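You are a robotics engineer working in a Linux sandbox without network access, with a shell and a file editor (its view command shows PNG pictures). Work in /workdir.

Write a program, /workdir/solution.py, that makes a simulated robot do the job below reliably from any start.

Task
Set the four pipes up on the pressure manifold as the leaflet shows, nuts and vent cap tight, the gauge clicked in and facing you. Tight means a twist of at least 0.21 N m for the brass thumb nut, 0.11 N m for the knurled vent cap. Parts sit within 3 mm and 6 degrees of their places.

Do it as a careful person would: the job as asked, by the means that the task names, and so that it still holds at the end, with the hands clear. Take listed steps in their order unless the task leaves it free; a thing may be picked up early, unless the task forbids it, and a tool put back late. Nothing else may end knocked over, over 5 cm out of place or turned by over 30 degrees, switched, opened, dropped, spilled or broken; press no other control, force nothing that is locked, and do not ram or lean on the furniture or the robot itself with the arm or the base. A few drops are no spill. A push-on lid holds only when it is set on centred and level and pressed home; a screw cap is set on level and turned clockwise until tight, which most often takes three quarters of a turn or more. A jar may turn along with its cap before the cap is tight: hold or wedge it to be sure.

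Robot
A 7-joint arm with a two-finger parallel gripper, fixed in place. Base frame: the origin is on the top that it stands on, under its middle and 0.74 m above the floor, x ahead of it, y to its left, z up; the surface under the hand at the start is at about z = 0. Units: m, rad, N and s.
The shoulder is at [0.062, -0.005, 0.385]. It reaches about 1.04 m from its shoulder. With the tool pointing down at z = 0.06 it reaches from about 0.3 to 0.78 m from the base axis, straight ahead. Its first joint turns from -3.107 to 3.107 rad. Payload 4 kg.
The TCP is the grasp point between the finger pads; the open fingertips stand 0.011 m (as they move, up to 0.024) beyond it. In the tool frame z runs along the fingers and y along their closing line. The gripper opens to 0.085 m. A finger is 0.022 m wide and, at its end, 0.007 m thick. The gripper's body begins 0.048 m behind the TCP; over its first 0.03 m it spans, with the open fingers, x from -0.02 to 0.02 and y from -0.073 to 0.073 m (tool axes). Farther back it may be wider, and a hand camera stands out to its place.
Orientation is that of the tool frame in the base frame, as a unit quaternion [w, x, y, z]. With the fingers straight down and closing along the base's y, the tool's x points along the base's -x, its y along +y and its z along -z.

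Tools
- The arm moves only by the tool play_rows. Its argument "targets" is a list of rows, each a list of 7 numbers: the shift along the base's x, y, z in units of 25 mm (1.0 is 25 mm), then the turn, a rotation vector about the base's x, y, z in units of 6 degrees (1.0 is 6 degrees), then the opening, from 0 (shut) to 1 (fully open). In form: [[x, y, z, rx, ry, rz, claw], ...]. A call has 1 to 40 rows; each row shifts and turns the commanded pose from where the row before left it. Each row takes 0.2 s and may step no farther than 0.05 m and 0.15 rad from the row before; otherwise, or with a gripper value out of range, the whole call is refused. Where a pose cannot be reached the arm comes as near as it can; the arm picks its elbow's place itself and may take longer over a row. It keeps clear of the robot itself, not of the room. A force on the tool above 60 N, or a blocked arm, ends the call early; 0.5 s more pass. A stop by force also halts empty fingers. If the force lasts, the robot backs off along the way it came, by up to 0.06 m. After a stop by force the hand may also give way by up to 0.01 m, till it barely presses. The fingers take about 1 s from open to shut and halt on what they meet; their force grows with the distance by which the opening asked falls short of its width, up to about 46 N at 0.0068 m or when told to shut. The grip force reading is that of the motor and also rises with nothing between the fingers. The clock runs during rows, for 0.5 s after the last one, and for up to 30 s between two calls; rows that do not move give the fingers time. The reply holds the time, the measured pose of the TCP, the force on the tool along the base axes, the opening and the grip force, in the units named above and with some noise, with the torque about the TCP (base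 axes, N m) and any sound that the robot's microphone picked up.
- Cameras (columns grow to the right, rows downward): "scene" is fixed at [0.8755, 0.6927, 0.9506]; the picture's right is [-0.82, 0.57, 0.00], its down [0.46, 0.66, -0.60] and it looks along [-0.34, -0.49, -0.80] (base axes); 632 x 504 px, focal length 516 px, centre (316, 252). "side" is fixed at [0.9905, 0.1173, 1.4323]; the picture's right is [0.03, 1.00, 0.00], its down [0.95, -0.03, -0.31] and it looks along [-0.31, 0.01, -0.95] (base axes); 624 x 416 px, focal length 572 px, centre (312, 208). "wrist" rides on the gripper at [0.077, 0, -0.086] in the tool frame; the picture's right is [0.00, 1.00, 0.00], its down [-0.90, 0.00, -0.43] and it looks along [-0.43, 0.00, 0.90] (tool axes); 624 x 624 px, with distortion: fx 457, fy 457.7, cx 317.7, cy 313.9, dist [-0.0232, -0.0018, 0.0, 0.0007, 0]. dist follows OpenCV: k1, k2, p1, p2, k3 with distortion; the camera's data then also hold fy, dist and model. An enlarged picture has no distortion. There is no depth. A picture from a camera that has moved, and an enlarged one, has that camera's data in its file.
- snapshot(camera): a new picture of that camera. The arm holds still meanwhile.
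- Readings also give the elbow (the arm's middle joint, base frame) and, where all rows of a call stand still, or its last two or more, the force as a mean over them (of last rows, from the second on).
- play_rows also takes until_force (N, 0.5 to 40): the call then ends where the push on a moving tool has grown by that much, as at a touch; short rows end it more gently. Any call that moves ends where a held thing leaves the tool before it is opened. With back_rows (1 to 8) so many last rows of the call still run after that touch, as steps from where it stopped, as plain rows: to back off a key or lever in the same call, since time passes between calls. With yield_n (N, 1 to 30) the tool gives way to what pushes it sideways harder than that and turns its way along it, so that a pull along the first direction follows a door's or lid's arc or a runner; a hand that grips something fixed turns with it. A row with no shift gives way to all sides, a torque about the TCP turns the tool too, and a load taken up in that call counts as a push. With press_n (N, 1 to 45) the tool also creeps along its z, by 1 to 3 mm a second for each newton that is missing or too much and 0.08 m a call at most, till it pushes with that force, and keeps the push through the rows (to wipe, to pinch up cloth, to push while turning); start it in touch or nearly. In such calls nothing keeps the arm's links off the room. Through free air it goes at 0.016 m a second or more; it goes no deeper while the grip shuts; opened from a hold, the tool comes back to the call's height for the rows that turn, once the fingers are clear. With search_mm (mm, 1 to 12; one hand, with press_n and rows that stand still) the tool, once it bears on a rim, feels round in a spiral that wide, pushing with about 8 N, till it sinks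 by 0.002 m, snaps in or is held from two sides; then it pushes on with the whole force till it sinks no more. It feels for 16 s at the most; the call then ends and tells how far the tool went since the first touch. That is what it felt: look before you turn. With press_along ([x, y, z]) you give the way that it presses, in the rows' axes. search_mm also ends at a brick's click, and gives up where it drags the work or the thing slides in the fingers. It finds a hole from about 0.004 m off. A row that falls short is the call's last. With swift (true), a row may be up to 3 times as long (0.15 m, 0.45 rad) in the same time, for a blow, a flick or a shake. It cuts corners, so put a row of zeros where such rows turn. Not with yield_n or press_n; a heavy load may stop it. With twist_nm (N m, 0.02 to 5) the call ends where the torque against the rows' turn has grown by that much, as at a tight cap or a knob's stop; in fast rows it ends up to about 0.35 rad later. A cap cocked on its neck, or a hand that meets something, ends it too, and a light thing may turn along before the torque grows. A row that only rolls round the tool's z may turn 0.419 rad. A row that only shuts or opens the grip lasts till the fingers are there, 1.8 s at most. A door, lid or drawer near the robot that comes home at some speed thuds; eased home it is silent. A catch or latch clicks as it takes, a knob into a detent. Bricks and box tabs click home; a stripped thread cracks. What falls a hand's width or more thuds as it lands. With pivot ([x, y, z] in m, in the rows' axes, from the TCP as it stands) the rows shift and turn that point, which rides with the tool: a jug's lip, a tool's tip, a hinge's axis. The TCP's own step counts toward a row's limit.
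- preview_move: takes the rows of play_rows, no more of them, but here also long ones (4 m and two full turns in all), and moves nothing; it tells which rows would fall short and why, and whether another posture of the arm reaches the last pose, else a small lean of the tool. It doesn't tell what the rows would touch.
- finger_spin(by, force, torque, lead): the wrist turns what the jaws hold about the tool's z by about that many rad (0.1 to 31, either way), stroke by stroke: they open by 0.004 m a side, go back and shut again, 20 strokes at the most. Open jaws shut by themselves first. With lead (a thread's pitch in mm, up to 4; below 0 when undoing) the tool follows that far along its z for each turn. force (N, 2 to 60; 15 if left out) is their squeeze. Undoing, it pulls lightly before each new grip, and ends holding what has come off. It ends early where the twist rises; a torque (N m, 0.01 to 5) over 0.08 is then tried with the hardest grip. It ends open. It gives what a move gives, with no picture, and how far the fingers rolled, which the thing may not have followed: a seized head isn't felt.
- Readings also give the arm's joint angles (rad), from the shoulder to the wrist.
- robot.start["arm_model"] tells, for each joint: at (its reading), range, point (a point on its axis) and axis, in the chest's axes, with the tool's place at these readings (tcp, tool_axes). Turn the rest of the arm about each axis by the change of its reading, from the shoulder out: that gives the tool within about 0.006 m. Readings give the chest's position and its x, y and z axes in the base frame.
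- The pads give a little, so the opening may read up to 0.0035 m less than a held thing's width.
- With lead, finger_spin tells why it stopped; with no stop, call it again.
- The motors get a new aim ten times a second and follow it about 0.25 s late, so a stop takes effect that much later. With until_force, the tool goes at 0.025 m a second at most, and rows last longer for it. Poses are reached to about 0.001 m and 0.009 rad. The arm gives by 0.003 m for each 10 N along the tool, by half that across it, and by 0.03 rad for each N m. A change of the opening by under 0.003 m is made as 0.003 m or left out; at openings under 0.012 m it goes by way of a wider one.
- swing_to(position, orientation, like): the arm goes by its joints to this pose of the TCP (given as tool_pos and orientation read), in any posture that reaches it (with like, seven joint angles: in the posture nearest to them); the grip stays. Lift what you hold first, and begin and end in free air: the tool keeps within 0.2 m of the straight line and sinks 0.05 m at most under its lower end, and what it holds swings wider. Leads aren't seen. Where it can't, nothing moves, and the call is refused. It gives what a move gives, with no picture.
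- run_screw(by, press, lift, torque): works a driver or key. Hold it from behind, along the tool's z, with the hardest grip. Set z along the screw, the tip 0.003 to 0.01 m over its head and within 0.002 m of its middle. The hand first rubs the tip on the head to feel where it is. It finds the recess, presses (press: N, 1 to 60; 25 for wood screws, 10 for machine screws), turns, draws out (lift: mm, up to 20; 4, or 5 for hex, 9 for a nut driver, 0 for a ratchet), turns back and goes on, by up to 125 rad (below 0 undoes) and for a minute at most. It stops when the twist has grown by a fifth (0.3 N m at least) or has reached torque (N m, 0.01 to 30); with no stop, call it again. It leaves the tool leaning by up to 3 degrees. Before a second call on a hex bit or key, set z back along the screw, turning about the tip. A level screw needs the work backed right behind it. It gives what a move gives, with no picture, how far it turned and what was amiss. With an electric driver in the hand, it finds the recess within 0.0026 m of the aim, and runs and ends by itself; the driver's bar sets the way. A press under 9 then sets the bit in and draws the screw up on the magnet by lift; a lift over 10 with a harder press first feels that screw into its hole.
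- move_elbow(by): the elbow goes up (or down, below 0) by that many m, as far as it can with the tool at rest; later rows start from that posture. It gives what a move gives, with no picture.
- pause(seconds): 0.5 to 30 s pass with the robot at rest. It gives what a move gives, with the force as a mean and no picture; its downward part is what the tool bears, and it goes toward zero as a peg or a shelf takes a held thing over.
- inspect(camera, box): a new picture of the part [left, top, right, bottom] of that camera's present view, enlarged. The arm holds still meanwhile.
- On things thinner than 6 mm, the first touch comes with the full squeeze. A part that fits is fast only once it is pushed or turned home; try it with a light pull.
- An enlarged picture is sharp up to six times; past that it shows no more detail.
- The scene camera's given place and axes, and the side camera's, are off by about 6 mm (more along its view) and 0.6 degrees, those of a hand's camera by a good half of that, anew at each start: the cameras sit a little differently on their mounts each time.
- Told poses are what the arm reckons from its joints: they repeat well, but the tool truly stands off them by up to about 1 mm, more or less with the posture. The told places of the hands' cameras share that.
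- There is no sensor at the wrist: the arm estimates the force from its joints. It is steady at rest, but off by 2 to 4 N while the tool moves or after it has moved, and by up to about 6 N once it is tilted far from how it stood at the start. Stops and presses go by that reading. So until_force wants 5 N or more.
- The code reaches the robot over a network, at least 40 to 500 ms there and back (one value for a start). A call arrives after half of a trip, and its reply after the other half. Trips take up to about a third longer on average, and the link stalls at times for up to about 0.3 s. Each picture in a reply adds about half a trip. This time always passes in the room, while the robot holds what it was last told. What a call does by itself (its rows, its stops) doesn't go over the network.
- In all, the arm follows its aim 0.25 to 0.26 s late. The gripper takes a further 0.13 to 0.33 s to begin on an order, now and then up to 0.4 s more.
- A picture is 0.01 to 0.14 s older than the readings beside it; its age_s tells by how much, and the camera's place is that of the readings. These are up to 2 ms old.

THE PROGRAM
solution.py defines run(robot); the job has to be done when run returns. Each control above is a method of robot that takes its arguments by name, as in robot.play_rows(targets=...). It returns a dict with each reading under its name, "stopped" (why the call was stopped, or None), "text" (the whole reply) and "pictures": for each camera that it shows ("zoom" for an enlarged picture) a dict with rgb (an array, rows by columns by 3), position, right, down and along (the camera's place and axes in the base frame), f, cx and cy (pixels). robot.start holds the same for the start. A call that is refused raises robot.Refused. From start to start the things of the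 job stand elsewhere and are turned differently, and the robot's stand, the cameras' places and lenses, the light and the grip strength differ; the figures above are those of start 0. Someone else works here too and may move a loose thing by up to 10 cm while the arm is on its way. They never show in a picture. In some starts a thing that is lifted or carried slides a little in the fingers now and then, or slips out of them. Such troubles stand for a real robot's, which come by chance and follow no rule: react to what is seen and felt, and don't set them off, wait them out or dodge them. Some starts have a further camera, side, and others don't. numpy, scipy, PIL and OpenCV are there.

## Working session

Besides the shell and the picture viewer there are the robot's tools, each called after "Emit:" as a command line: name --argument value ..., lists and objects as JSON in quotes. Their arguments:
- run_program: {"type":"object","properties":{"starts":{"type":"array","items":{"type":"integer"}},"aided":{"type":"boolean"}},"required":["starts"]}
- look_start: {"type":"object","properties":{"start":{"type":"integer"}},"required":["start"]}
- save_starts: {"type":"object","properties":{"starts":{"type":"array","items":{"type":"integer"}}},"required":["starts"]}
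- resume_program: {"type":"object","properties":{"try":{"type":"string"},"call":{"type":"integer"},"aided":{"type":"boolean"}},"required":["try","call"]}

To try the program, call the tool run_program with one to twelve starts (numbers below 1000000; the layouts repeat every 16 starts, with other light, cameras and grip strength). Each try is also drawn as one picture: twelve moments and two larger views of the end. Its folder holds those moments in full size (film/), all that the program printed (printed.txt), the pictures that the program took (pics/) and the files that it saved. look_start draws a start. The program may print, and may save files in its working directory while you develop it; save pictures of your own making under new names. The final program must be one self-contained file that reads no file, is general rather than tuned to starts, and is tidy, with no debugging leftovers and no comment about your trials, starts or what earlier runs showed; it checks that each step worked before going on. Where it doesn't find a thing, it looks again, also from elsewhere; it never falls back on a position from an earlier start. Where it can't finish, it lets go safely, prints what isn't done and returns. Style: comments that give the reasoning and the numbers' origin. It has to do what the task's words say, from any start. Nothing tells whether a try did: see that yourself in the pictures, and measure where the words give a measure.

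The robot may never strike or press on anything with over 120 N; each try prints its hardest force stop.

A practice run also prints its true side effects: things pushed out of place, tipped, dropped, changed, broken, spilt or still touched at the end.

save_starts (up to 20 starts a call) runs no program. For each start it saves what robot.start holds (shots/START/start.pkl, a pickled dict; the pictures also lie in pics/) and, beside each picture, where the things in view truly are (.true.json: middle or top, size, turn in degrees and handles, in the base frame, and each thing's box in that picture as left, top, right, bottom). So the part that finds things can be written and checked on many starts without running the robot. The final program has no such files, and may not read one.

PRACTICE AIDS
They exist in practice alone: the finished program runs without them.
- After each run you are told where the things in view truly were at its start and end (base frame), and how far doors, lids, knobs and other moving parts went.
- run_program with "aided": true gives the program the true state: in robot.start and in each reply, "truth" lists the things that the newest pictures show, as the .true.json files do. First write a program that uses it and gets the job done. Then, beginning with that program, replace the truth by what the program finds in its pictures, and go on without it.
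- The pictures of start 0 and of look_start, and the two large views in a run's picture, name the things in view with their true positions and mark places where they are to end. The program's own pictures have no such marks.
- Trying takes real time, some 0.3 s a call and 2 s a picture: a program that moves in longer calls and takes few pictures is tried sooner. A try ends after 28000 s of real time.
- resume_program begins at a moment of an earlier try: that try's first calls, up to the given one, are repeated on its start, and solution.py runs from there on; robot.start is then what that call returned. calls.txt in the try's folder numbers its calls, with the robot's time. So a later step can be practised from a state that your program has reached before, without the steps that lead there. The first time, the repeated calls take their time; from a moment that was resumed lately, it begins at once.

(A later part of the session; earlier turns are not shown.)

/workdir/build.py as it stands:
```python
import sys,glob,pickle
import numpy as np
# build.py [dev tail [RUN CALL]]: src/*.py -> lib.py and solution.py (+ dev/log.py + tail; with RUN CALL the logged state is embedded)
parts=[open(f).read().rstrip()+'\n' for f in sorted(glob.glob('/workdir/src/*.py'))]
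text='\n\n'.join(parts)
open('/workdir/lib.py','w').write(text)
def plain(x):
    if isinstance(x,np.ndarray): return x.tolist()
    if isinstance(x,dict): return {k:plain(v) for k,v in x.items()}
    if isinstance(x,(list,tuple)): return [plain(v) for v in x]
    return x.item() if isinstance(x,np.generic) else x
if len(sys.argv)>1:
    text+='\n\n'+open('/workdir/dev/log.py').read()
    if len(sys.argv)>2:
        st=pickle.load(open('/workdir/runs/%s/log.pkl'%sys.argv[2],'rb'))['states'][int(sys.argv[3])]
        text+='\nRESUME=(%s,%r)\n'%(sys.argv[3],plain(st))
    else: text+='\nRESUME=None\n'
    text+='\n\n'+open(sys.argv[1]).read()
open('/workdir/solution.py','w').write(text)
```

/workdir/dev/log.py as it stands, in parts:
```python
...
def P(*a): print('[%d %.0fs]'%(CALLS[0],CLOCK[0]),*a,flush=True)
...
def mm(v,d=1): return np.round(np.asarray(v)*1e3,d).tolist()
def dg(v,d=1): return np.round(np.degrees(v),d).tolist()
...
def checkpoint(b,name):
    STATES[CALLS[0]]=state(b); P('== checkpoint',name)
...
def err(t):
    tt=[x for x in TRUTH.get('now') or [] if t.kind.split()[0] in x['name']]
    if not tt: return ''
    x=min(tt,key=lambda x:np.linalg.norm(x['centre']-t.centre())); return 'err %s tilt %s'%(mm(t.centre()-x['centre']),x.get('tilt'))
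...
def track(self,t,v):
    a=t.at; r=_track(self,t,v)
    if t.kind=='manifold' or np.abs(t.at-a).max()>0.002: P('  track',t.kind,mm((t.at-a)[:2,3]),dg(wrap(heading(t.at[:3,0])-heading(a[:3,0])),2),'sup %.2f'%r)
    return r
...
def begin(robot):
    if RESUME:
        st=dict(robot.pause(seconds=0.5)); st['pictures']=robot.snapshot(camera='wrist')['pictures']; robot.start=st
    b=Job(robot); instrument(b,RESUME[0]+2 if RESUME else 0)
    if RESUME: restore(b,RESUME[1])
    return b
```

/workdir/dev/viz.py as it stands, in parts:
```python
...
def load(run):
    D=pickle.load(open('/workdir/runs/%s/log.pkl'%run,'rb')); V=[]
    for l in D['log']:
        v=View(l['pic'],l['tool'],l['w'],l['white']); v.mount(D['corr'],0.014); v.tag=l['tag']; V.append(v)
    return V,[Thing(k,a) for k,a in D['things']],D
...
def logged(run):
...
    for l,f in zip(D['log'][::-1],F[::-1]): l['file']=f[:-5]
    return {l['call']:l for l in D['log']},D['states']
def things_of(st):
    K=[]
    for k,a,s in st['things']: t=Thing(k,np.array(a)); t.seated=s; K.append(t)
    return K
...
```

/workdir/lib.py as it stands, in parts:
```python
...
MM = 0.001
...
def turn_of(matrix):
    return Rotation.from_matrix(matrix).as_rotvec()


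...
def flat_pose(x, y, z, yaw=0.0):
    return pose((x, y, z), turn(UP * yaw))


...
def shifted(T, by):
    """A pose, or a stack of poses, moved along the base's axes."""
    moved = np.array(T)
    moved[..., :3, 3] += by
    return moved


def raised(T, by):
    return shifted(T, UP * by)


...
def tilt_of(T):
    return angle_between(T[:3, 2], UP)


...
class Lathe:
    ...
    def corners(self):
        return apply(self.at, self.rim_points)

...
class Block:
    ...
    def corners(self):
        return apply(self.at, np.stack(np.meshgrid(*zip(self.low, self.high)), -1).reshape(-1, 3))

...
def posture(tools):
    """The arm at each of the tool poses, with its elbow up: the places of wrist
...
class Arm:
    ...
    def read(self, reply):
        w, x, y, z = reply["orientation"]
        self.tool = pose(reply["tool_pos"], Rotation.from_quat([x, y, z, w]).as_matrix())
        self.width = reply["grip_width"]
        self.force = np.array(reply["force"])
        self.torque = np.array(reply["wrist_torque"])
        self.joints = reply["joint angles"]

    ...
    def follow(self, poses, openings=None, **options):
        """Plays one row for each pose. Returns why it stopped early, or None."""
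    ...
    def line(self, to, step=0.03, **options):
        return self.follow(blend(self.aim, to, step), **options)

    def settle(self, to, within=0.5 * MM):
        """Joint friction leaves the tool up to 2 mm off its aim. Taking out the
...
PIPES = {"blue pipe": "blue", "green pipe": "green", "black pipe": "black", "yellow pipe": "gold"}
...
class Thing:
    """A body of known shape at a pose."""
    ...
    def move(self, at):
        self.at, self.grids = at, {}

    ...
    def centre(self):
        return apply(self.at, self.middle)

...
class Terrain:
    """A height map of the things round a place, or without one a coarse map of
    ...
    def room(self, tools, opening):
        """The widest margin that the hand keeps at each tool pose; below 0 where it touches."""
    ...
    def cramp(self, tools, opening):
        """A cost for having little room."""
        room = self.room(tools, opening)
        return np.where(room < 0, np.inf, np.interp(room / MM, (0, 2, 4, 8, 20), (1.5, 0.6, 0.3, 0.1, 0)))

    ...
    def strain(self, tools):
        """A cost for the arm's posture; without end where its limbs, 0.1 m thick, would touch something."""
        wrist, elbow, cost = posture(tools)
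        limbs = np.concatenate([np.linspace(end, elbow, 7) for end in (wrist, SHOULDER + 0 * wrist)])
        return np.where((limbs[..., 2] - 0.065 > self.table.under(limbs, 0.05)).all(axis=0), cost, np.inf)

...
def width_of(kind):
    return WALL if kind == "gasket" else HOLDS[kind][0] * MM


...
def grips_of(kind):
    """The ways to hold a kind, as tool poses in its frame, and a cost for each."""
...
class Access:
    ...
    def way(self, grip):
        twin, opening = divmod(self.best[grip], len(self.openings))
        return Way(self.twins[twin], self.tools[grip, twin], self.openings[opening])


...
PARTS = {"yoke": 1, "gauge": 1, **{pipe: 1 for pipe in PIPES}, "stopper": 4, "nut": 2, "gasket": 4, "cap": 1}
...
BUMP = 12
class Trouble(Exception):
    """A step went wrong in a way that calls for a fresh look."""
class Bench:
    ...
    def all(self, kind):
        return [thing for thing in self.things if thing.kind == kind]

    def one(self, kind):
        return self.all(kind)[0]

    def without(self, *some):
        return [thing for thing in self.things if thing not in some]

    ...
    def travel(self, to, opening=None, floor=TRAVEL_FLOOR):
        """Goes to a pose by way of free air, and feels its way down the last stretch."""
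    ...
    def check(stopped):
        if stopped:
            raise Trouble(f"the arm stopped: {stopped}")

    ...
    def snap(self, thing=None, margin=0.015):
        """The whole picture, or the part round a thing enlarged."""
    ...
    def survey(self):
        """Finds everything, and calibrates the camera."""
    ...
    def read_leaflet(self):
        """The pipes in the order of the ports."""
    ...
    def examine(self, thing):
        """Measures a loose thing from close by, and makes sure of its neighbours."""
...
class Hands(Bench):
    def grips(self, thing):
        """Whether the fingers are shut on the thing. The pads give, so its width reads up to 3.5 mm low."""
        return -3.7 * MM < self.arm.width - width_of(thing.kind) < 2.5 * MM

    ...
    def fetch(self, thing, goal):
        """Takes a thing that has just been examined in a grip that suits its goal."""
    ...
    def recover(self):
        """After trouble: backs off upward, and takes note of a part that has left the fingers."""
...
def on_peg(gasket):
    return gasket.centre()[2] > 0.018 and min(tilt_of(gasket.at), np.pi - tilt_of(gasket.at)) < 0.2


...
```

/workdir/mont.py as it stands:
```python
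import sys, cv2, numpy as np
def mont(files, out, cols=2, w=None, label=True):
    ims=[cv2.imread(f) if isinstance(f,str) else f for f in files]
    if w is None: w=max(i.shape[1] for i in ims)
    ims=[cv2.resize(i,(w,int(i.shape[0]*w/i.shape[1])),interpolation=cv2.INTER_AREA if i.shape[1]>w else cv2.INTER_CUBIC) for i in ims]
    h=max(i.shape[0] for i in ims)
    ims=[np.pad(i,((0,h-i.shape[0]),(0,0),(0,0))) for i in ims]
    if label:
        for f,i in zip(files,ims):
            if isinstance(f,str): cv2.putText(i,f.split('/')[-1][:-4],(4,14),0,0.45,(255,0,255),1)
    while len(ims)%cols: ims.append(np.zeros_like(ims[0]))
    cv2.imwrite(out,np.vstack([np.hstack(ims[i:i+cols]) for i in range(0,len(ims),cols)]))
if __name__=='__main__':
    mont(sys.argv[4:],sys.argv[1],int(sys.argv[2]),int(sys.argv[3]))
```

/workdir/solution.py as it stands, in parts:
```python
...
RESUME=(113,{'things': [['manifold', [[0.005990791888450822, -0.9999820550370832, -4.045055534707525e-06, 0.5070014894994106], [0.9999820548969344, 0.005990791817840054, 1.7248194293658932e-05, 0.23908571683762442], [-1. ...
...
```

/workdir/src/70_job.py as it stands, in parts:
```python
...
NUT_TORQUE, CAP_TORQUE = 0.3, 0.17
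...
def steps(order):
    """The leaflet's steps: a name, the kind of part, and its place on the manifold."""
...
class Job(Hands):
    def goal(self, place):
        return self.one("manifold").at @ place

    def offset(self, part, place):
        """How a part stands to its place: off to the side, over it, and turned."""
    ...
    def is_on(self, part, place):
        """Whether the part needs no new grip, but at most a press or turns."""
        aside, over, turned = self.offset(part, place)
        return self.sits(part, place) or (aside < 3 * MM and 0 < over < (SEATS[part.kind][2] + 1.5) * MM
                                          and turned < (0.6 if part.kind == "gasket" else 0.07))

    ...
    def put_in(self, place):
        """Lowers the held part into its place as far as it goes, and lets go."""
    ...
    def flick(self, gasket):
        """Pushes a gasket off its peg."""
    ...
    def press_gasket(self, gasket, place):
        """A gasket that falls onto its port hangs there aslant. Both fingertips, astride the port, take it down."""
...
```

```bash
cd /workdir && cat src/65_gasket.py src/70_job.py dev/log.py dev/t_capgauge.py dev/t_gasket.py dev/see.py
```

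```text
# ---------------------------------------------------------------------------
# Getting a gasket off its peg
# ---------------------------------------------------------------------------

# A gasket lies on a ledge, 12 mm over the tray, round a boss that fills its
# bore. One pad presses 1.5 mm into its rim, lifts that side over the boss and
# pushes it off. These are the pad's places: ahead of the rim, and its tip's
# height over the gasket's underside (mm).
FLICK = ((-2, -6.5), (1.5, -6.5), (6, 5), (36, 5))
FLICK_OPENING = 0.052


def on_peg(gasket):
    return gasket.centre()[2] > 0.018 and min(tilt_of(gasket.at), np.pi - tilt_of(gasket.at)) < 0.2


def flicks(gasket, others):
    """Ways to push the gasket off its peg, the best first: each is the tool
    poses for FLICK and the pose in which the gasket should land."""
    terrain, found = Terrain(others, gasket.centre()), []
    foot, (grips, costs) = gasket.centre() - UP * 1.5 * MM, grips_of("gasket")
    for yaw in np.radians(np.arange(0, 360, 15)):
        push = pose(foot, turn(UP * yaw))
        # It lands with its front on the tray and its back on the ledge.
        landing = push @ pose((0.031, 0, -0.006), turn((0, 0.35, 0)))
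        spots = apply(push, [(0.033 + r * np.cos(a), r * np.sin(a), 0) for r in (0, 0.011, 0.022) for a in np.linspace(-2, 2, 13)])
        if terrain.under(spots, 2 * MM).max() > 0.012:
            continue
        cost = (Access("gasket", grips, landing, terrain).costs + costs).min() + 0.5 * np.ptp(terrain.under(spots)) / TRAY_TOP
        for side, lean in itertools.product((-1, 1), (0, 0.12, -0.12, 0.24, -0.24)):
            # The hand may lean along the pad's face, where the arm's reach calls for it.
            rot = turn((lean, 0, 0)) @ turn(UP * side * np.pi / 2) @ DOWN
            tools = np.array([push @ pose(np.array([x - 18.5, 0, z]) * MM + (FLICK_OPENING / 2, 0, 0) - rot[:, 2] * tip(FLICK_OPENING), rot)
                              for x, z in FLICK])
            swept = np.array([tools[0], tools[2], *blend(tools[2], tools[3], 0.011)])
            total = (cost + 3 * abs(lean) + (terrain.strain(swept) + 0.3 * posture(raised(swept, 0.13))[2]).max()
                     + terrain.cramp(raised(swept, 1.5 * MM), FLICK_OPENING).max())
            if np.isfinite(total):
                found.append((total, tools, landing))
    return [each[1:] for each in sorted(found, key=lambda each: each[0])]
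# ---------------------------------------------------------------------------
# The job
# ---------------------------------------------------------------------------

# For each kind (mm): the height of its place over the table; how far over that
# it begins to enter; and how far over it a push leaves it, to be finished later.
SEATS = {"gasket": (20, 20, 23), "stopper": (101, 12, 0), "yoke": (127, 27, 0), "nut": (138, 16, 8.5),
         "cap": (30, 11, 6), "gauge": (24, 14, 0), **{pipe: (23, 17, 0) for pipe in PIPES}}
# The task asks for 0.21 and 0.11 N m; these leave room for the error of the arm's estimate.
NUT_TORQUE, CAP_TORQUE = 0.3, 0.17
NUT_PITCH = 1.25


def steps(order):
    """The leaflet's steps: a name, the kind of part, and its place on the manifold."""
    listed = [(f"{kind} on port {k + 1}", kind, PORTS[k]) for row in (["gasket"] * 4, order, ["stopper"] * 4)
              for k, kind in enumerate(row)]
    listed += [("yoke", "yoke", spot(0, 24)), ("left nut", "nut", STUDS[0]), ("right nut", "nut", STUDS[1]),
               ("vent cap", "cap", VENT), ("gauge", "gauge", SOCKET)]
    return [(name, kind, at @ spot(0, 0, SEATS[kind][0])) for name, kind, at in listed]


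class Job(Hands):
    def goal(self, place):
        return self.one("manifold").at @ place

    def offset(self, part, place):
        """How a part stands to its place: off to the side, over it, and turned."""
        twins = self.goal(place) @ symmetries(part.kind)
        way = part.centre() - apply(twins[0], part.middle)
        turned = min(angle_between(part.at[:3, 2], twin[:3, 2]) for twin in twins)
        if part.kind in OBLONG:
            turned = min(np.linalg.norm(turn_of(part.at[:3, :3] @ twin[:3, :3].T)) for twin in twins)
        return np.hypot(*way[:2]), way[2], turned

    def sits(self, part, place):
        """Within the task's 3 mm and 6 degrees, less what the pictures may be off by."""
        aside, over, turned = self.offset(part, place)
        return np.hypot(aside, over) < 2.5 * MM and turned < np.radians(4.5)

    def is_on(self, part, place):
        """Whether the part needs no new grip, but at most a press or turns."""
        aside, over, turned = self.offset(part, place)
        return self.sits(part, place) or (aside < 3 * MM and 0 < over < (SEATS[part.kind][2] + 1.5) * MM
                                          and turned < (0.6 if part.kind == "gasket" else 0.07))

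    # -- Putting in -----------------------------------------------------------

    def align(self, place):
        """Brings the held part just over its place. Returns the Way that has it in the place."""
        arm, kind, manifold = self.arm, self.held.kind, self.one("manifold")
        entry = SEATS[kind][1] * MM
        for _ in range(3):
            terrain = Terrain(self.things, self.goal(place)[:3, 3])
            access = Access(kind, inverse(self.held.at)[None], self.goal(place), terrain)
            if not np.isfinite(access.costs[0]):
                self.set_aside()
                raise Trouble(f"the {kind} needs a new grip")
            way = access.way(0)
            twin = inverse(manifold.at) @ way.at
            self.hover(way.at, entry + 0.013)
            if self.track(manifold, [self.snap()]) < 0.3:
                self.find_again(manifold)
                continue
            tool = manifold.at @ twin @ inverse(self.held.at)
            if np.linalg.norm(tool - way.tool) < 0.06 and terrain.room(tool[None], way.opening)[0] >= 0:
                arm.line(raised(tool, entry + 4 * MM))
                arm.settle(raised(tool, entry + 4 * MM), 0.4 * MM)
                return Way(manifold.at @ twin, tool, way.opening)
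        raise Trouble(f"the {kind} won't line up with its place")

    def put_in(self, place):
        """Lowers the held part into its place as far as it goes, and lets go."""
        arm, kind = self.arm, self.held.kind
        way = self.align(place)
        end = raised(way.tool, SEATS[kind][2] * MM)
        if kind == "gasket":
            # A fingertip fills part of its bore, so it is let fall from just over the port.
            arm.line(end)
        else:
            arm.line(raised(end, -3 * MM), 0.002, until_force=LANDED)
            if arm.tool[2, 3] > end[2, 3] + 2.5 * MM:
                arm.follow([arm.aim] * 3, press_n=15, search_mm=4, press_along=[0, 0, -1])
            if arm.tool[2, 3] > end[2, 3] + 2.5 * MM or not self.grips(self.held):
                raise Trouble(f"the {kind} didn't go in")
        self.let_go(way.opening)

    def confirm(self, part, place):
        """Looks at a part under the hand that should now sit in its place."""
        twin = min(self.goal(place) @ symmetries(part.kind), key=lambda at: np.abs(at - part.at).sum())
        view, others = self.snap(part.placed(twin)), self.without(part)
        seen = fit(part.placed(twin), [view], others, np.array([MM, MM, 2 * MM, 0.03, 0.03, 0.05]), (3,) + FINE)
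        self.seen = seen
        if seen.support < 0.5 or not self.sits(seen, place) or likeness(seen, [view], others) < 0.4:
            raise Trouble(f"the {part.kind} doesn't seem to sit in its place")
        part.move(seen.at)

    def upright_over(self, point, opening):
        """The best tool pose with the fingers straight down and their tips round a point."""
        terrain = Terrain(self.things, point)
        tools = np.array([pose(point + UP * tip(opening), turn(UP * yaw) @ DOWN) for yaw in np.radians(np.arange(0, 360, 10))])
        return tools, terrain.strain(tools), terrain

    # -- Gaskets ----------------------------------------------------------------

    def flick(self, gasket):
        """Pushes a gasket off its peg."""
        arm = self.arm
        for attempt in range(4):
            ways = flicks(gasket, self.without(gasket))
            if not ways:
                raise Trouble("there is no room at the gasket's peg")
            tools, landing = ways[min(attempt, len(ways) - 1)]
            centre = gasket.centre()
            self.travel(raised(tools[0], 0.035), FLICK_OPENING)
            arm.settle(raised(tools[0], 0.035), MM)
            self.look_again(gasket)
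            start, pressed, lifted, end = shifted(tools, gasket.centre() - centre)
            self.check(arm.line(start, 0.004, until_force=BUMP))
            arm.settle(start, 0.4 * MM)
            gasket.move(landing)
            self.check(arm.follow(blend(start, pressed, MM) + blend(pressed, lifted, MM) + blend(lifted, end, 0.003)))
            arm.line(raised(end, 0.03))
            self.examine(gasket)
            if not on_peg(gasket):
                return
        raise Trouble("the gasket stays on its peg")

    def press_gasket(self, gasket, place):
        """A gasket that falls onto its port hangs there aslant. Both fingertips, astride the port, take it down."""
        arm, opening = self.arm, 0.029
        gasket.move(self.goal(place))
        terrain = Terrain(self.without(gasket), gasket.centre())
        tools = np.array([pose(gasket.centre() + UP * (1.5 * MM + tip(opening)), turn(UP * yaw) @ DOWN)
                          for yaw in np.radians(np.arange(0, 360, 10))])
        # The port itself leaves just 2 mm, so the rest of the room is judged with wider fingers.
        tool = tools[np.argmin(terrain.strain(tools) + terrain.cramp(tools, 0.045))]
        self.travel(raised(tool, 0.035), opening)
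        arm.settle(raised(tool, 0.035), MM)
        before = gasket.centre()
        view = self.snap()
        self.track(self.one("manifold"), [view])
        tool = shifted(tool, apply(self.goal(place), gasket.middle) - before)
        arm.line(raised(tool, 0.022))
        arm.settle(raised(tool, 0.022))
        arm.line(raised(tool, -0.5 * MM), 0.002, until_force=BUMP)
        arm.line(raised(tool, 0.05), 0.008)
# ---- dev logging ----
import pickle,time
LOG=[]; MOVES=[]; CALLS=[0]
def P(*a): print('[%d %.0fs]'%(CALLS[0],CLOCK[0]),*a,flush=True)
CLOCK=[0]; TRUTH={}
def mm(v,d=1): return np.round(np.asarray(v)*1e3,d).tolist()
def dg(v,d=1): return np.round(np.degrees(v),d).tolist()
def instrument(b,first=0):
    CALLS[0]=first
    call=b.arm.call
    def call2(name,**k):
        r=call(name,**k); CALLS[0]+=1; CLOCK[0]=r.get('clock',CLOCK[0])
        MOVES.append((CALLS[0],name,b.arm.tool,b.arm.width,b.arm.force,b.arm.torque,b.arm.joints,{x:y for x,y in k.items() if x!='targets'},len(k.get('targets',[]))))
        if r.get('truth'): TRUTH['now']=r['truth']
        if r.get('stopped'): P('  STOP',name,r['stopped'][:110],'F',np.round(b.arm.force,1).tolist())
        snd=r.get('sound') or r.get('sounds') or r.get('heard')
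        if snd: P('  SOUND',snd)
        return r
    b.arm.call=call2
    snap=b.snap
    def snap2(*a,**k):
        v=snap(*a,**k); LOG.append(dict(call=CALLS[0],tool=v.tool,w=v.width,white=v.white,q=b.arm.joints,corr=b.correction,state=state(b))); return v
    b.snap=snap2
def state(b): return dict(things=[(t.kind,t.at,t.seated) for t in b.things],held=b.held and (b.held.kind,b.held.at),corr=b.correction,table=b.table is not None and cv2.convexHull(np.float32(b.table))[:,0],white=b.whole.white,opening=b.arm.opening,aim=b.arm.aim)
STATES={}
def checkpoint(b,name):
    STATES[CALLS[0]]=state(b); P('== checkpoint',name)
def restore(b,st):
    b.things=[]
    for k,a,s in st['things']: t=Thing(k,np.array(a)); t.seated=s; b.things.append(t)
    b.held=st['held'] and Thing(st['held'][0],np.array(st['held'][1])); b.correction=np.array(st['corr']); b.table=np.array(st['table']); b.whole.white=np.float32(st['white']); b.arm.opening=st['opening']; b.arm.aim=np.array(st['aim'])
def save(): pickle.dump(dict(log=LOG,states=STATES,moves=MOVES),open('log.pkl','wb'))
def err(t):
    tt=[x for x in TRUTH.get('now') or [] if t.kind.split()[0] in x['name']]
    if not tt: return ''
    x=min(tt,key=lambda x:np.linalg.norm(x['centre']-t.centre())); return 'err %s tilt %s'%(mm(t.centre()-x['centre']),x.get('tilt'))
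def wrap_method(cls,name,after):
    f=getattr(cls,name)
    def g(self,*a,**k):
        r=f(self,*a,**k); after(self,r,*a); return r
    setattr(cls,name,g)
_fit=fit; LASTFIT=[None]
def fit(*a,**k):
    r=_fit(*a,**k); LASTFIT[0]=r; return r
wrap_method(Bench,'examine',lambda b,r,t:P('examined',t.kind,mm(t.centre()),'tilt',dg(tilt_of(t.at)),err(t)))
wrap_method(Bench,'find_again',lambda b,r,t:P('FOUND AGAIN',t.kind,mm(t.centre()),'tilt',dg(tilt_of(t.at)),err(t)))
_lih=Hands.look_in_hand
def lih(self):
    a=self.held.placed(self.held.at); _lih(self); h=self.held
    P('  in hand',h.kind,'w',mm(self.arm.width),'moved',mm(h.centre()-a.centre()),dg(turn_of(h.at[:3,:3]@a.at[:3,:3].T)),'sup %.2f'%h.support)
Hands.look_in_hand=lih
_track=Bench.track
def track(self,t,v):
    a=t.at; r=_track(self,t,v)
    if t.kind=='manifold' or np.abs(t.at-a).max()>0.002: P('  track',t.kind,mm((t.at-a)[:2,3]),dg(wrap(heading(t.at[:3,0])-heading(a[:3,0])),2),'sup %.2f'%r)
    return r
Bench.track=track
_plan=plan
def plan(t,*a):
    r=_plan(t,*a)
    P('  plan',t.kind,r and 'lean %.0f gap %.1f > lean %.0f %s cost %.2f'%(180-dg(tilt_of(r[0].tool)),(r[0].opening-width_of(t.kind))*500,180-dg(tilt_of(r[1].tool)),'goal' if r[2] else 'station %s tilt %.0f'%(mm(r[1].at[:3,3],0),dg(tilt_of(r[1].at))),plan.cost)); return r
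def begin(robot):
    if RESUME:
        st=dict(robot.pause(seconds=0.5)); st['pictures']=robot.snapshot(camera='wrist')['pictures']; robot.start=st
    b=Job(robot); instrument(b,RESUME[0]+2 if RESUME else 0)
    if RESUME: restore(b,RESUME[1])
    return b
def Z(b,tool): return 'dz %.1f dxy %s F %s T %s w %.1f'%((b.arm.tool[2,3]-tool[2,3])*1e3,mm((b.arm.tool-tool)[:2,3]),np.round(b.arm.force,1).tolist(),np.round(b.arm.torque,3).tolist(),b.arm.width*1e3)
def run(robot):
    b=begin(robot); arm=b.arm
    try:
        if not RESUME: b.survey(); checkpoint(b,'survey')
        cap=b.one('cap'); place=VENT@spot(0,0,30)
        b.examine(cap); b.fetch(cap,b.goal(place)); way=b.align(place); checkpoint(b,'cap over')
        arm.line(raised(way.tool,-0.003),0.001,until_force=6); P('cap down',Z(b,way.tool)); checkpoint(b,'cap down')
        for k in range(8):
            r=arm.call('finger_spin',by=3.14,force=15,torque=0.17,lead=1.0); P('spin',r.get('fingers rolled'),Z(b,way.tool))
            arm.aim=arm.tool; arm.opening=arm.width
            t=cap.placed(b.goal(place)@pose(UP*(arm.tool[2,3]-way.tool[2,3]))); s=fit(t,[b.snap(t)],(),np.array([3e-4,3e-4,3e-3,.02,.02,.02]),(4,2.5)+FINE); P('   cap z',mm(s.at[2,3]),'%.2f'%s.support)
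            if 'twist' in (r['stopped'] or ''): break
        b.let_go(0.045); cap.move(b.goal(place)); cap.seated=True; checkpoint(b,'cap done')
        g=b.one('gauge'); place=SOCKET@spot(0,0,24)
        b.examine(g); b.fetch(g,b.goal(place)); way=b.align(place); checkpoint(b,'gauge over')
        for f in (6,10,10,10):
            arm.line(raised(way.tool,-0.012),0.001,until_force=f); P('gauge down',Z(b,way.tool)); P(arm.reply['text'][-150:] if 'click' in arm.reply['text'] else '')
        checkpoint(b,'gauge down')
    except Trouble as e: P('TROUBLE',e)
    finally: save()
def run(robot):
    b=begin(robot)
    try:
        if not RESUME:
            b.survey(); P('found',collections.Counter(t.kind.split()[-1] for t in b.things).most_common(),b.read_leaflet()); checkpoint(b,'survey')
        for i,g in enumerate(b.all('gasket')):
            b.examine(g); b.flick(g); checkpoint(b,'flicked')
            goal=b.one('manifold').at@PORTS[i]@spot(0,0,43)
            way=b.fetch(g,goal); checkpoint(b,'held')
            twin=inverse(goal)@way.at
            tool=b.hover(way.at,0.015); b.track(b.one('manifold'),[b.snap()])
            goal=b.one('manifold').at@PORTS[i]@spot(0,0,43); tool=goal@twin@inverse(b.held.at)
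            b.arm.line(raised(tool,0.002)); b.arm.settle(raised(tool,0.002)); b.arm.line(tool)
            t=b.let_go(way.opening); t.move(b.one('manifold').at@PORTS[i]@spot(0,0,20))
            v=b.snap(t,0.02); s=fit(t,[v],b.without(t),FREE,(4,2.5)+FINE); P('placed',mm(apply(inverse(t.at),s.centre())),dg(tilt_of(s.at)),'%.2f %.2f'%(s.support,likeness(t,[v],b.without(t))),err(t)); t.seated=True
            checkpoint(b,'placed')
    except Trouble as e: P('TROUBLE',e)
    finally: save()
# see.py RUN cols width call...  : logged pictures with the outlines known at the time
import sys; sys.path[:0]=['/workdir','/workdir/dev']
from viz import *
run=sys.argv[1]; L,S=logged(run); ims=[]
for c in sys.argv[4:]:
    c=min(L,key=lambda k:abs(k-int(c))); v,K,h=view_of(run,L[c]); K=[t for t in K if t.kind!='leaflet']+([h] if h else [])
    im=draw(v,[t for t in K if v.sees(t.corners()).any()],K); cv2.putText(im,str(c),(8,28),0,0.9,(0,255,255),2); ims.append(im)
mont(ims,'/workdir/dbg/a.png',int(sys.argv[2]),int(sys.argv[3]))
```

```bash
cd /workdir && cat runs/030_start0/printed.txt | cut -c1-220; ls runs/030_start0 runs/030_start0/film; tail -25 runs/030_start0/calls.txt | cut -c1-200; cat dev/viz.py
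```

```text
[124 161s] examined cap [540.1, 598.7, 18.0] tilt 0.2 
[124 161s]   plan cap lean 15 gap 7.0 > lean 15 goal cost 0.74
[136 179s]   in hand cap w 27.9 moved [0.7, 0.2, -0.8] [0.0, 0.0, 0.0] sup 0.76
[141 189s]   in hand cap w 27.9 moved [0.5, 0.2, 0.1] [-0.0, -0.0, -0.0] sup 0.62
[142 189s]   track manifold [0.2, 0.1] 0.0 sup 0.67
[147 195s] == checkpoint cap over
[148 199s]   STOP play_rows stopped in row 15: the force on the tool changed by as much as was asked; the commanded pose now lies on the r F [0.7, 1.3, -1.4]
[148 199s] cap down dz 3.0 dxy [0.7, 0.9] F [0.7, 1.3, -1.4] T [-0.02, 0.13, 0.01] w 27.9
[148 199s] == checkpoint cap down
[149 211s]   STOP finger_spin the twist at the wrist rose to the torque asked for F [1.4, -0.1, -0.5]
[149 211s] spin 0.035 dz 3.0 dxy [0.3, 1.0] F [1.4, -0.1, -0.5] T [0.03, 0.21, -0.01] w 42.0
[150 211s]    cap z 32.3 0.63
[152 214s] == checkpoint cap done
[160 222s] examined gauge [394.9, 602.6, 17.6] tilt 90.1 
[160 222s]   plan gauge lean 15 gap 7.0 > lean 15 station [348.0, 224.0, 10.0] tilt 90 cost 2.53
[172 244s]   in hand gauge w 48.1 moved [0.4, 0.3, -0.4] [0.0, 0.1, -0.0] sup 0.61
[176 255s]   in hand gauge w 48.1 moved [-0.5, 0.2, 0.2] [0.0, 0.2, 0.1] sup 0.66
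[192 272s] examined gauge [383.9, 225.2, 9.6] tilt 89.9 
[192 272s]   plan gauge lean 30 gap 7.0 > lean 60 station [423.0, 586.0, 12.0] tilt 0 cost 1.43
[203 292s]   in hand gauge w 48.1 moved [0.1, 0.1, 0.0] [0.0, 0.2, 0.0] sup 0.84
[208 304s]   in hand gauge w 48.1 moved [-0.3, 0.1, -0.8] [0.0, -0.3, -0.1] sup 0.82
[211 308s]   STOP play_rows stopped in row 9: the force on the tool changed by as much as was asked; the commanded pose now lies on the ro F [0.2, 1.5, 0.9]
[212 309s] TROUBLE the gauge met something on its way down
runs/030_start0:
calls.txt
film
film.png
log.pkl
pics
printed.txt
solution.py

runs/030_start0/film:
00_150s.png
01_161s.png
02_170s.png
03_179s.png
04_189s.png
05_211s.png
06_234s.png
07_250s.png
08_263s.png
09_279s.png
10_298s.png
11_309s.png
188 266.8 s preview_move
189 271.0 s play_rows
190 272.5 s move_elbow
191 272.6 s inspect
192 272.8 s inspect
193 276.3 s preview_move
194 278.9 s play_rows
195 282.4 s play_rows
196 282.6 s inspect
197 283.5 s play_rows
198 284.7 s play_rows
199 285.7 s play_rows
200 288.3 s play_rows
201 290.4 s play_rows
202 292.1 s play_rows
203 292.2 s inspect
204 292.4 s preview_move
205 298.4 s play_rows
206 299.9 s move_elbow
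207 303.9 s play_rows
208 304.0 s inspect
209 304.9 s play_rows
210 306.1 s play_rows
211 308.5 s play_rows
212 309.3 s play_rows
import sys; sys.path[:0]=['/workdir','/workdir/dev']
from lib import *
from mont import mont
def draw(view,things,others=(),scale=1,crop=None):
    im=cv2.resize(view.rgb[:,:,::-1],None,fx=scale,fy=scale,interpolation=cv2.INTER_CUBIC)
    for t in things:
        try: p,px,n,w,c=outline_in(view,t,[o for o in others if o is not t])
        except Exception as e: continue
        for u in px: cv2.circle(im,tuple(np.round(((u+0.5)*scale-0.5)*16).astype(int)),12,(255,0,255),-1,cv2.LINE_AA,4)
    if crop is not None:
        u=(view.project(crop[0][None])[0]*scale).astype(int); r=int(crop[1]*view.f/apply(view.back,crop[0])[2]*scale)
        im=np.pad(im,((2*r,2*r),(2*r,2*r),(0,0))); u=np.clip(u,-r,im.shape[0]-3*r)
        im=im[u[1]+r:u[1]+3*r,u[0]+r:u[0]+3*r]
    return im
def warp(v,img,o,ex,ey,shape):
    lens=np.array([[v.f,0,v.centre[0]],[0,v.f,v.centre[1]],[0,0,1]])@v.back[:3]
    G=np.r_[np.c_[ex,ey,o],[[0,0,1]]]
    return cv2.warpPerspective(img,lens@G,shape,flags=cv2.INTER_LINEAR|cv2.WARP_INVERSE_MAP)
def ortho(V,T,w,h,c=0.0005,grid=0.02):
    """mean of views on the xy plane of T, centred; x right, y up"""
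    sh=(int(w/c),int(h/c)); o=apply(T,np.array([-w/2,h/2,0])); S=0;N=0
    for v in V:
        f=warp(v,v.free,o,T[:3,0]*c,-T[:3,1]*c,sh)[...,None]; S=S+warp(v,v.rgb,o,T[:3,0]*c,-T[:3,1]*c,sh)*f; N=N+f
    im=np.ascontiguousarray(np.clip(S/(N+1e-6)*1.3,0,255)[:,:,::-1].astype(np.uint8))
    for k in range(-20,21):
        for j in range(-20,21):
            cv2.circle(im,(int(round((w/2+k*grid)/c)),int(round((h/2+j*grid)/c))),2 if k%5==0 and j%5==0 else 1,(0,0,255) if k==0 or j==0 else (0,255,0),-1)
    return im
import pickle
def load(run):
    D=pickle.load(open('/workdir/runs/%s/log.pkl'%run,'rb')); V=[]
    for l in D['log']:
        v=View(l['pic'],l['tool'],l['w'],l['white']); v.mount(D['corr'],0.014); v.tag=l['tag']; V.append(v)
    return V,[Thing(k,a) for k,a in D['things']],D
import json,glob
from PIL import Image
def logged(run):
    D=pickle.load(open('/workdir/runs/%s/log.pkl'%run,'rb')); F=sorted(glob.glob('/workdir/runs/%s/pics/*_zoom.json'%run),key=lambda f:int(f.split('/')[-1].split('_')[0]))
    for l,f in zip(D['log'][::-1],F[::-1]): l['file']=f[:-5]
    return {l['call']:l for l in D['log']},D['states']
def things_of(st):
    K=[]
    for k,a,s in st['things']: t=Thing(k,np.array(a)); t.seated=s; K.append(t)
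    return K
def view_of(run,l):
    f=l['file']; p=json.load(open(f+'.json')); p['rgb']=np.array(Image.open(f+'.png').convert('RGB'))
    v=View(p,l['tool'],l['w'],l['white']); v.mount(l['corr'],0.014)
    K=things_of(l['state']); h=l['state']['held']
    return v,K,h and Thing(h[0],l['tool']@h[1])
```

```bash
cd /workdir && python3 dev/see.py 030_start0 3 520 141 142 150 176 203 208; python3 - <<'E'
import pickle,numpy as np
D=pickle.load(open('/workdir/runs/030_start0/log.pkl','rb'))
for m in D['moves']:
    if m[0] in (143,144,145,146,147,148,149,177,178,179,180,181,182,207,209,210,211,212): print(m[0],m[1],np.round(m[2][:3,3]*1e3,1),np.round(m[4],1),np.round(m[5],2),m[7],m[8])
E
```

```text
143 play_rows [543.3 338.8  70.4] [1.9 0.4 0.8] [-0.01  0.21  0.07] {} 1
144 play_rows [542.  338.1  70.6] [2.2 0.6 0.2] [-0.01  0.26  0.02] {} 3
145 play_rows [541.8 338.1  70.3] [2.2 0.4 0. ] [ 0.01  0.23 -0.01] {} 2
146 play_rows [542.1 338.   70.5] [ 1.6 -0.1  0. ] [ 0.1   0.18 -0.04] {} 3
147 play_rows [542.2 338.   70.7] [1.7 0.3 0.1] [ 0.03  0.21 -0.04] {} 2
148 play_rows [543.  339.2  58.7] [ 0.7  1.3 -1.4] [-0.02  0.13  0.01] {'until_force': 6} 19
149 finger_spin [542.6 339.3  58.7] [ 1.4 -0.1 -0.5] [ 0.03  0.21 -0.01] {'by': 3.14, 'force': 15, 'torque': 0.17, 'lead': 1.0} 0
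177 play_rows [393.5 222.2  27.1] [0.6 0.6 0.7] [-0.14  0.13  0.  ] {} 1
178 play_rows [393.3 221.9  28.2] [0.8 0.5 1.1] [-0.11  0.13 -0.06] {} 3
179 play_rows [393.4 222.3  27.7] [0.6 0.5 0.5] [-0.13  0.08 -0.13] {} 3
180 play_rows [393.7 223.   23.6] [0.8 0.4 2.8] [-0.14  0.18 -0.11] {'until_force': 7} 4
181 play_rows [393.8 223.1  22.4] [1.8 0.6 1.3] [-0.13  0.3  -0.1 ] {} 1
182 play_rows [393.3 223.3  62.7] [ 0.2 -0.4 -0.8] [ 0.29 -0.04  0.04] {} 6
207 play_rows [415.9 572.6  89.5] [ 0.4  1.1 -0.1] [ 0.03  0.23 -0.02] {'until_force': 12} 3
209 play_rows [416.5 572.9  80.9] [ 0.5  1.8 -0.1] [-0.08  0.24 -0.12] {} 1
210 play_rows [416.9 573.9  80.9] [0.2 1.5 0.1] [-0.14  0.16 -0.14] {} 3
211 play_rows [416.7 573.9  76.2] [0.2 1.5 0.9] [-0.1   0.14 -0.15] {'until_force': 7} 13
212 play_rows [416.5 573.6  95.7] [ 1.3  2.  -1.1] [ 0.    0.16 -0.06] {} 1
```

View /workdir/dbg/a.png

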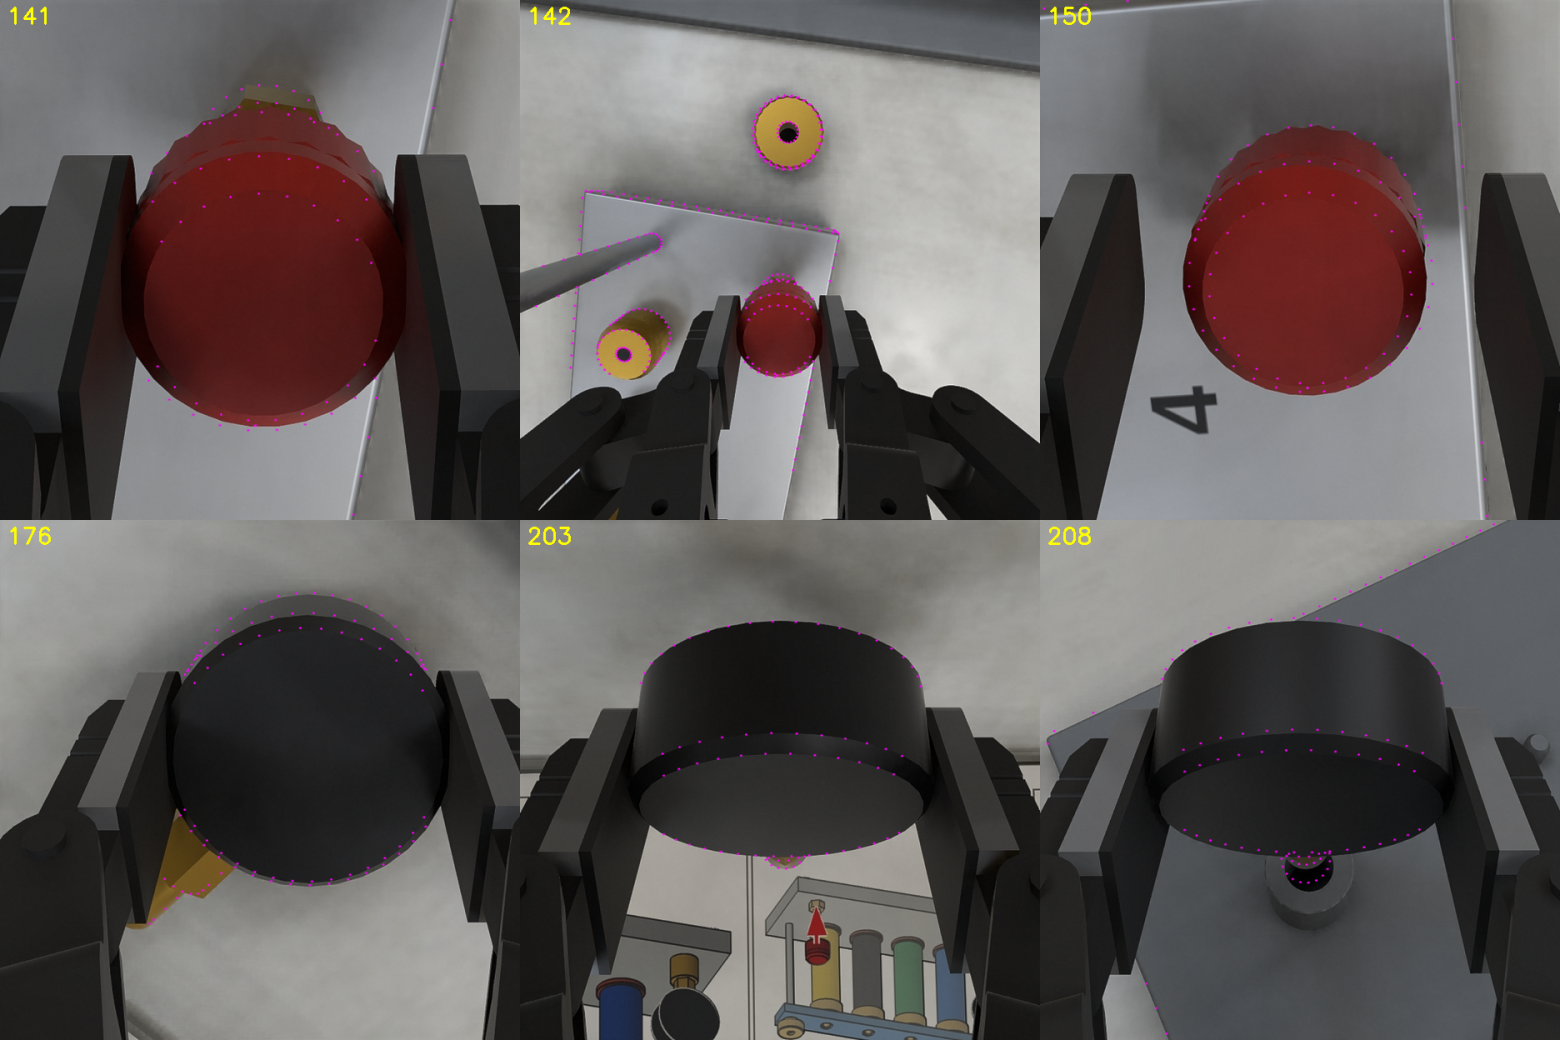

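```bash
cd /workdir && python3 - <<'E'
import re
s=open('src/70_job.py').read()
a=s.index('    def upright_over'); b=s.index('    # -- Gaskets')
s=s[:a]+s[b:]
s=s.replace("        self.seen = seen\n","")
s=s.rstrip()+'''

    # -- Threads ----------------------------------------------------------------

    def tighten(self, part, place):
        """Turns a nut or the cap clockwise, stroke by stroke, till it twice stops the hand at once."""
        arm, opening = self.arm, width_of(part.kind) + 9 * MM
        pitch, torque = THREADS[part.kind]
        part.move(self.goal(place))
        tools = stroke(part, self.without(part), opening)
        self.travel(raised(tools[0], 0.04), opening)
        before = part.centre()
        self.track(self.one("manifold"), [self.snap()])
        part.move(self.goal(place))
        tools = shifted(tools, part.centre() - before)
        arm.settle(raised(tools[0], 0.03))
        self.check(arm.line(tools[0], 0.003, until_force=BUMP))
        arm.settle(tools[0])
        turned = stalls = 0
        while stalls < 2:
            if turned > 70:
                raise Trouble(f"the {part.kind} turns without getting tight")
            arm.grip(0)
            if not self.grips(part):
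                raise Trouble(f"the {part.kind} isn't between the fingers")
            start = arm.tool
            path = [raised(tool, -pitch * MM * k * STROKE_STEP / (2 * np.pi)) for k, tool in enumerate(tools)]
            stopped = arm.follow(path[1:], twist_nm=torque)
            gone = np.linalg.norm(turn_of(arm.tool[:3, :3] @ start[:3, :3].T))
            self.stroked(gone, stopped)
            turned, stalls = turned + gone, stalls + 1 if stopped and gone < 0.3 else 0
            arm.grip(opening)
            back = list(tools[:int(gone / STROKE_STEP) + 1][::-1])
            if stalls < 2:
                arm.follow(back[::2] + back[-1:])
                arm.settle(tools[0], 0.8 * MM)
        arm.line(raised(arm.aim, 0.04), 0.008)

    # -- One step, and all of them ------------------------------------------------

    def loose(self, kind):
        """The parts of a kind that are still to be put in, those with most room round them first."""
        parts = [part for part in self.all(kind) if not part.seated]
        tall = np.vstack([thing.corners() for thing in self.things if thing.kind in PARTS or thing.kind == "leaflet"])
        return sorted(parts, key=lambda part: (np.hypot(*(tall - part.centre())[:, :2].T) < 0.06).sum())

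    def assemble(self, kind, place):
        """Does one step. Whatever goes wrong, it goes on from a fresh look."""
        part = self.loose(kind)[0]
        for attempt in range(6):
            try:
                if not self.held:
                    self.examine(part)
                    if not self.is_on(part, place):
                        if kind == "gasket" and on_peg(part):
                            self.flick(part)
                        self.fetch(part, self.goal(place))
                if self.held:
                    self.put_in(place)
                if kind == "gasket":
                    self.press_gasket(part, place)
                if kind in THREADS:
                    self.tighten(part, place)
                self.confirm(part, place)
                part.seated = True
                return
            except Trouble as trouble:
                print(f"Trying again: {trouble}.")
                self.recover()
        raise Trouble(f"the {kind} can't be put in")
'''
s=s.replace('''NUT_TORQUE, CAP_TORQUE = 0.3, 0.17
NUT_PITCH = 1.25
''','''THREADS = {"nut": (1.25, 0.35), "cap": (1.0, 0.25)}
STROKE_STEP = np.radians(4)
''')
s=s.replace('''class Job(Hands):''','''def stroke(part, others, opening):
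    """Tool poses that turn a part clockwise, as far as there is room. Under the yoke's end the hand has to lean."""
    terrain, found = Terrain(others, part.centre()), []
    twins = np.array([part.at @ flat_pose(0, 0, 0, -yaw) for yaw in np.arange(0, 2 * np.pi - 1e-6, STROKE_STEP)])
    for grip, cost in zip(*grips_of(part.kind)):
        lean = np.arccos(np.clip(-grip[2, 2], -1, 1))
        if lean < 0.6:
            tools = twins @ grip
            costs = terrain.strain(tools) + posture(raised(tools, 0.13))[2] + terrain.cramp(raised(tools, -MM), opening)
            for rows in (35, 28, 22, 16, 11, 7):
                worst = ndimage.maximum_filter1d(costs, rows, mode="wrap", origin=-(rows // 2))
                found.append((worst.min() + cost + lean + 12 / rows, np.roll(tools, -worst.argmin(), axis=0)[:rows]))
    cost, tools = min(found, key=lambda each: each[0])
    if not np.isfinite(cost):
        raise Trouble(f"there is no room to turn the {part.kind}")
    return tools


class Job(Hands):''')
open('src/70_job.py','w').write(s)
E
cat >> dev/log.py <<'E'
Job.stroked=lambda b,gone,stopped: P('   stroke %.2f'%gone,'STOP' if stopped else '','T',np.round(b.arm.torque,2).tolist(),'F',np.round(b.arm.force,1).tolist(),'w',mm(b.arm.width)) if stopped or VERBOSE[0] else None
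VERBOSE=[False]
_confirm=Job.confirm
def confirm(b,part,place):
    try: _confirm(b,part,place)
    finally:
        s=LASTFIT[0]; a,o,t=b.offset(s,place); P('  confirm',part.kind,'aside',mm(a),'over',mm(o),'turned',dg(t),'sup %.2f'%s.support,err(s))
Job.confirm=confirm
ORDER=list(PIPES)
def work(b,upto=99):
    order=ORDER
    if not RESUME:
        b.survey(); order=b.read_leaflet(); P('found',len(b.things),order==ORDER); checkpoint(b,'survey')
    done=sum(t.seated for t in b.things)
    for name,kind,place in steps(order)[done:upto]:
        b.assemble(kind,place); checkpoint(b,name)
E
cat > dev/t_all.py <<'E'
def run(robot):
    b=begin(robot)
    try: work(b,15)
    except Trouble as e: P('TROUBLE',e)
    finally: save()
E
python3 build.py dev/t_all.py 027_start0 113 && python3 - <<'E'
import sys,pickle,time; sys.path[:0]=['/workdir','/workdir/dev']
from viz import *
L,S=logged('027_start0'); K=things_of(S[113]); M=[t for t in K if t.kind=='manifold'][0]
K=[t for t in K if t.kind not in PARTS]
for name,kind,place in steps(list(PIPES)):
    p=Thing(kind,M.at@place)
    if kind in THREADS:
        t=time.time(); tools=stroke(p,K,width_of(kind)+0.009); print(name,len(tools),180-np.degrees(tilt_of(tools[0])),Terrain(K,p.centre()).room(tools,width_of(kind)+0.009).min(),time.time()-t)
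    K.append(p)
E
```

```text
left nut 35 0.001021509751836902 0.012 0.5926597118377686
right nut 35 0.0010215101086146205 0.012 0.35378336906433105
vent cap 16 15.000483721628541 0.008 0.471271276473999
```

Emit:
resume_program --try "027_start0" --call 113 --aided true

```text
start 0: the program ran to its end; ended at 257 s after 80 calls; force stops 0; side effects: none; picture: runs/031_start0/film.png
truly, at the start (base frame, m): pressure manifold middle [0.507, 0.24, 0.077], turned 90.0 degrees; flat gasket middle [0.605, 0.015, 0.022], turned 90.0 degrees; blue test pipe middle [0.41, -0.096, 0.053], turned 16.0 degrees; brass stopper middle [0.648, -0.236, 0.02], turned 160.0 degrees; flat gasket middle [0.535, 0.015, 0.022], turned 90.0 degrees; green test pipe middle [0.429, -0.226, 0.045], turned 55.0 degrees; brass stopper middle [0.535, -0.06, 0.028], turned 90.0 degrees; flat gasket middle [0.465, 0.015, 0.022], turned 90.0 degrees; black test pipe middle [0.514, -0.256, 0.045], turned 76.0 degrees; brass stopper middle [0.473, -0.11, 0.028], turned 39.0 degrees; flat gasket middle [0.395, 0.015, 0.022], turned 90.0 degrees; yellow test pipe middle [0.289, -0.096, 0.015], turned 92.0 degrees; brass stopper middle [0.616, 0.118, 0.02], turned -135.0 degrees; clamp yoke middle [0.526, 0.494, 0.025], turned -178.0 degrees; brass thumb nut middle [0.534, 0.412, 0.008], turned -18.0 degrees; brass thumb nut middle [0.53, 0.545, 0.016], turned -176.0 degrees
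truly, at the end (base frame, m): pressure manifold middle [0.507, 0.24, 0.077], turned 90.0 degrees; flat gasket middle [0.575, 0.008, 0.016], turned 75.0 degrees; blue test pipe middle [0.409, -0.097, 0.053], turned 16.0 degrees; brass stopper middle [0.648, -0.236, 0.02], turned 160.0 degrees; flat gasket middle [0.534, 0.014, 0.022], turned 90.0 degrees; green test pipe middle [0.429, -0.226, 0.045], turned 55.0 degrees; brass stopper middle [0.534, -0.061, 0.028], turned 90.0 degrees; flat gasket middle [0.464, 0.014, 0.022], turned 90.0 degrees; black test pipe middle [0.514, -0.256, 0.045], turned 76.0 degrees; brass stopper middle [0.472, -0.11, 0.028], turned 39.0 degrees; flat gasket middle [0.394, 0.014, 0.022], turned 90.0 degrees; yellow test pipe middle [0.289, -0.096, 0.015], turned 92.0 degrees; brass stopper middle [0.616, 0.118, 0.02], turned -135.0 degrees; clamp yoke middle [0.526, 0.494, 0.025], turned -178.0 degrees; brass thumb nut middle [0.534, 0.412, 0.008], turned -18.0 degrees; brass thumb nut middle [0.53, 0.545, 0.016], turned -176.0 degrees
[124 162s] examined gasket [604.7, 14.5, 21.8] tilt 0.1 err [-0.3, -0.5, -0.2] tilt 0
[143 196s] examined gasket [574.5, 7.8, 16.4] tilt 21.5 err [-0.5, -0.2, 0.4] tilt 21
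[143 196s]   plan gasket None
Trying again: there is no room to grip the gasket.
[154 208s] examined gasket [574.3, 7.7, 16.0] tilt 21.3 err [-0.7, -0.3, 0.0] tilt 21
[154 208s]   plan gasket None
Trying again: there is no room to grip the gasket.
[164 220s] examined gasket [574.5, 7.8, 16.2] tilt 21.4 err [-0.5, -0.2, 0.2] tilt 21
[164 220s]   plan gasket None
Trying again: there is no room to grip the gasket.
[174 232s] examined gasket [574.4, 7.8, 15.8] tilt 21.4 err [-0.6, -0.2, -0.2] tilt 21
[174 232s]   plan gasket None
Trying again: there is no room to grip the gasket.
[183 243s] examined gasket [574.2, 7.7, 16.0] tilt 21.3 err [-0.8, -0.3, -0.0] tilt 21
[183 243s]   plan gasket None
Trying again: there is no room to grip the gasket.
[192 254s] examined gasket [574.5, 7.8, 16.3] tilt 21.4 err [-0.5, -0.2, 0.3] tilt 21
[192 254s]   plan gasket None
Trying again: there is no room to grip the gasket.
[193 257s] TROUBLE the gasket can't be put in
```

```bash
cd /workdir && python3 - <<'E'
s=open('src/70_job.py').read()
a=s.index('# For each kind (mm)'); b=s.index('# The task asks')
s=s[:a]+'''# For each kind, in mm: the height of its place over the table; how far over that it
# is let go, to be pressed or screwed down; and how far over that it begins to enter.
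Seat = collections.namedtuple("Seat", "height rest entry")
SEATS = {"gasket": Seat(20, 23, 0), "stopper": Seat(101, 0, 12), "yoke": Seat(127, 0, 27), "nut": Seat(138, 8.5, 7.5),
         "cap": Seat(30, 3, 8), "gauge": Seat(24, 0, 14), **{pipe: Seat(23, 0, 17) for pipe in PIPES}}
'''+s[b:]
s=s.replace("SEATS[kind][0]","SEATS[kind].height").replace("SEATS[part.kind][2]","SEATS[part.kind].rest")
s=s.replace("entry = SEATS[kind][1] * MM","entry, place = SEATS[kind].entry * MM, raised(place, SEATS[kind].rest * MM)")
s=s.replace("""        end = raised(way.tool, SEATS[kind][2] * MM)
""","""        end = way.tool
""")
s=s.replace("self.fetch(part, self.goal(place))","self.fetch(part, raised(self.goal(place), SEATS[kind].rest * MM))")
s=s.replace("Returns the Way that has it in the place.","Returns the Way in which to let go of it.")
open('src/70_job.py','w').write(s)
E
python3 build.py dev/t_all.py 027_start0 113
```

```text
(no output)
```

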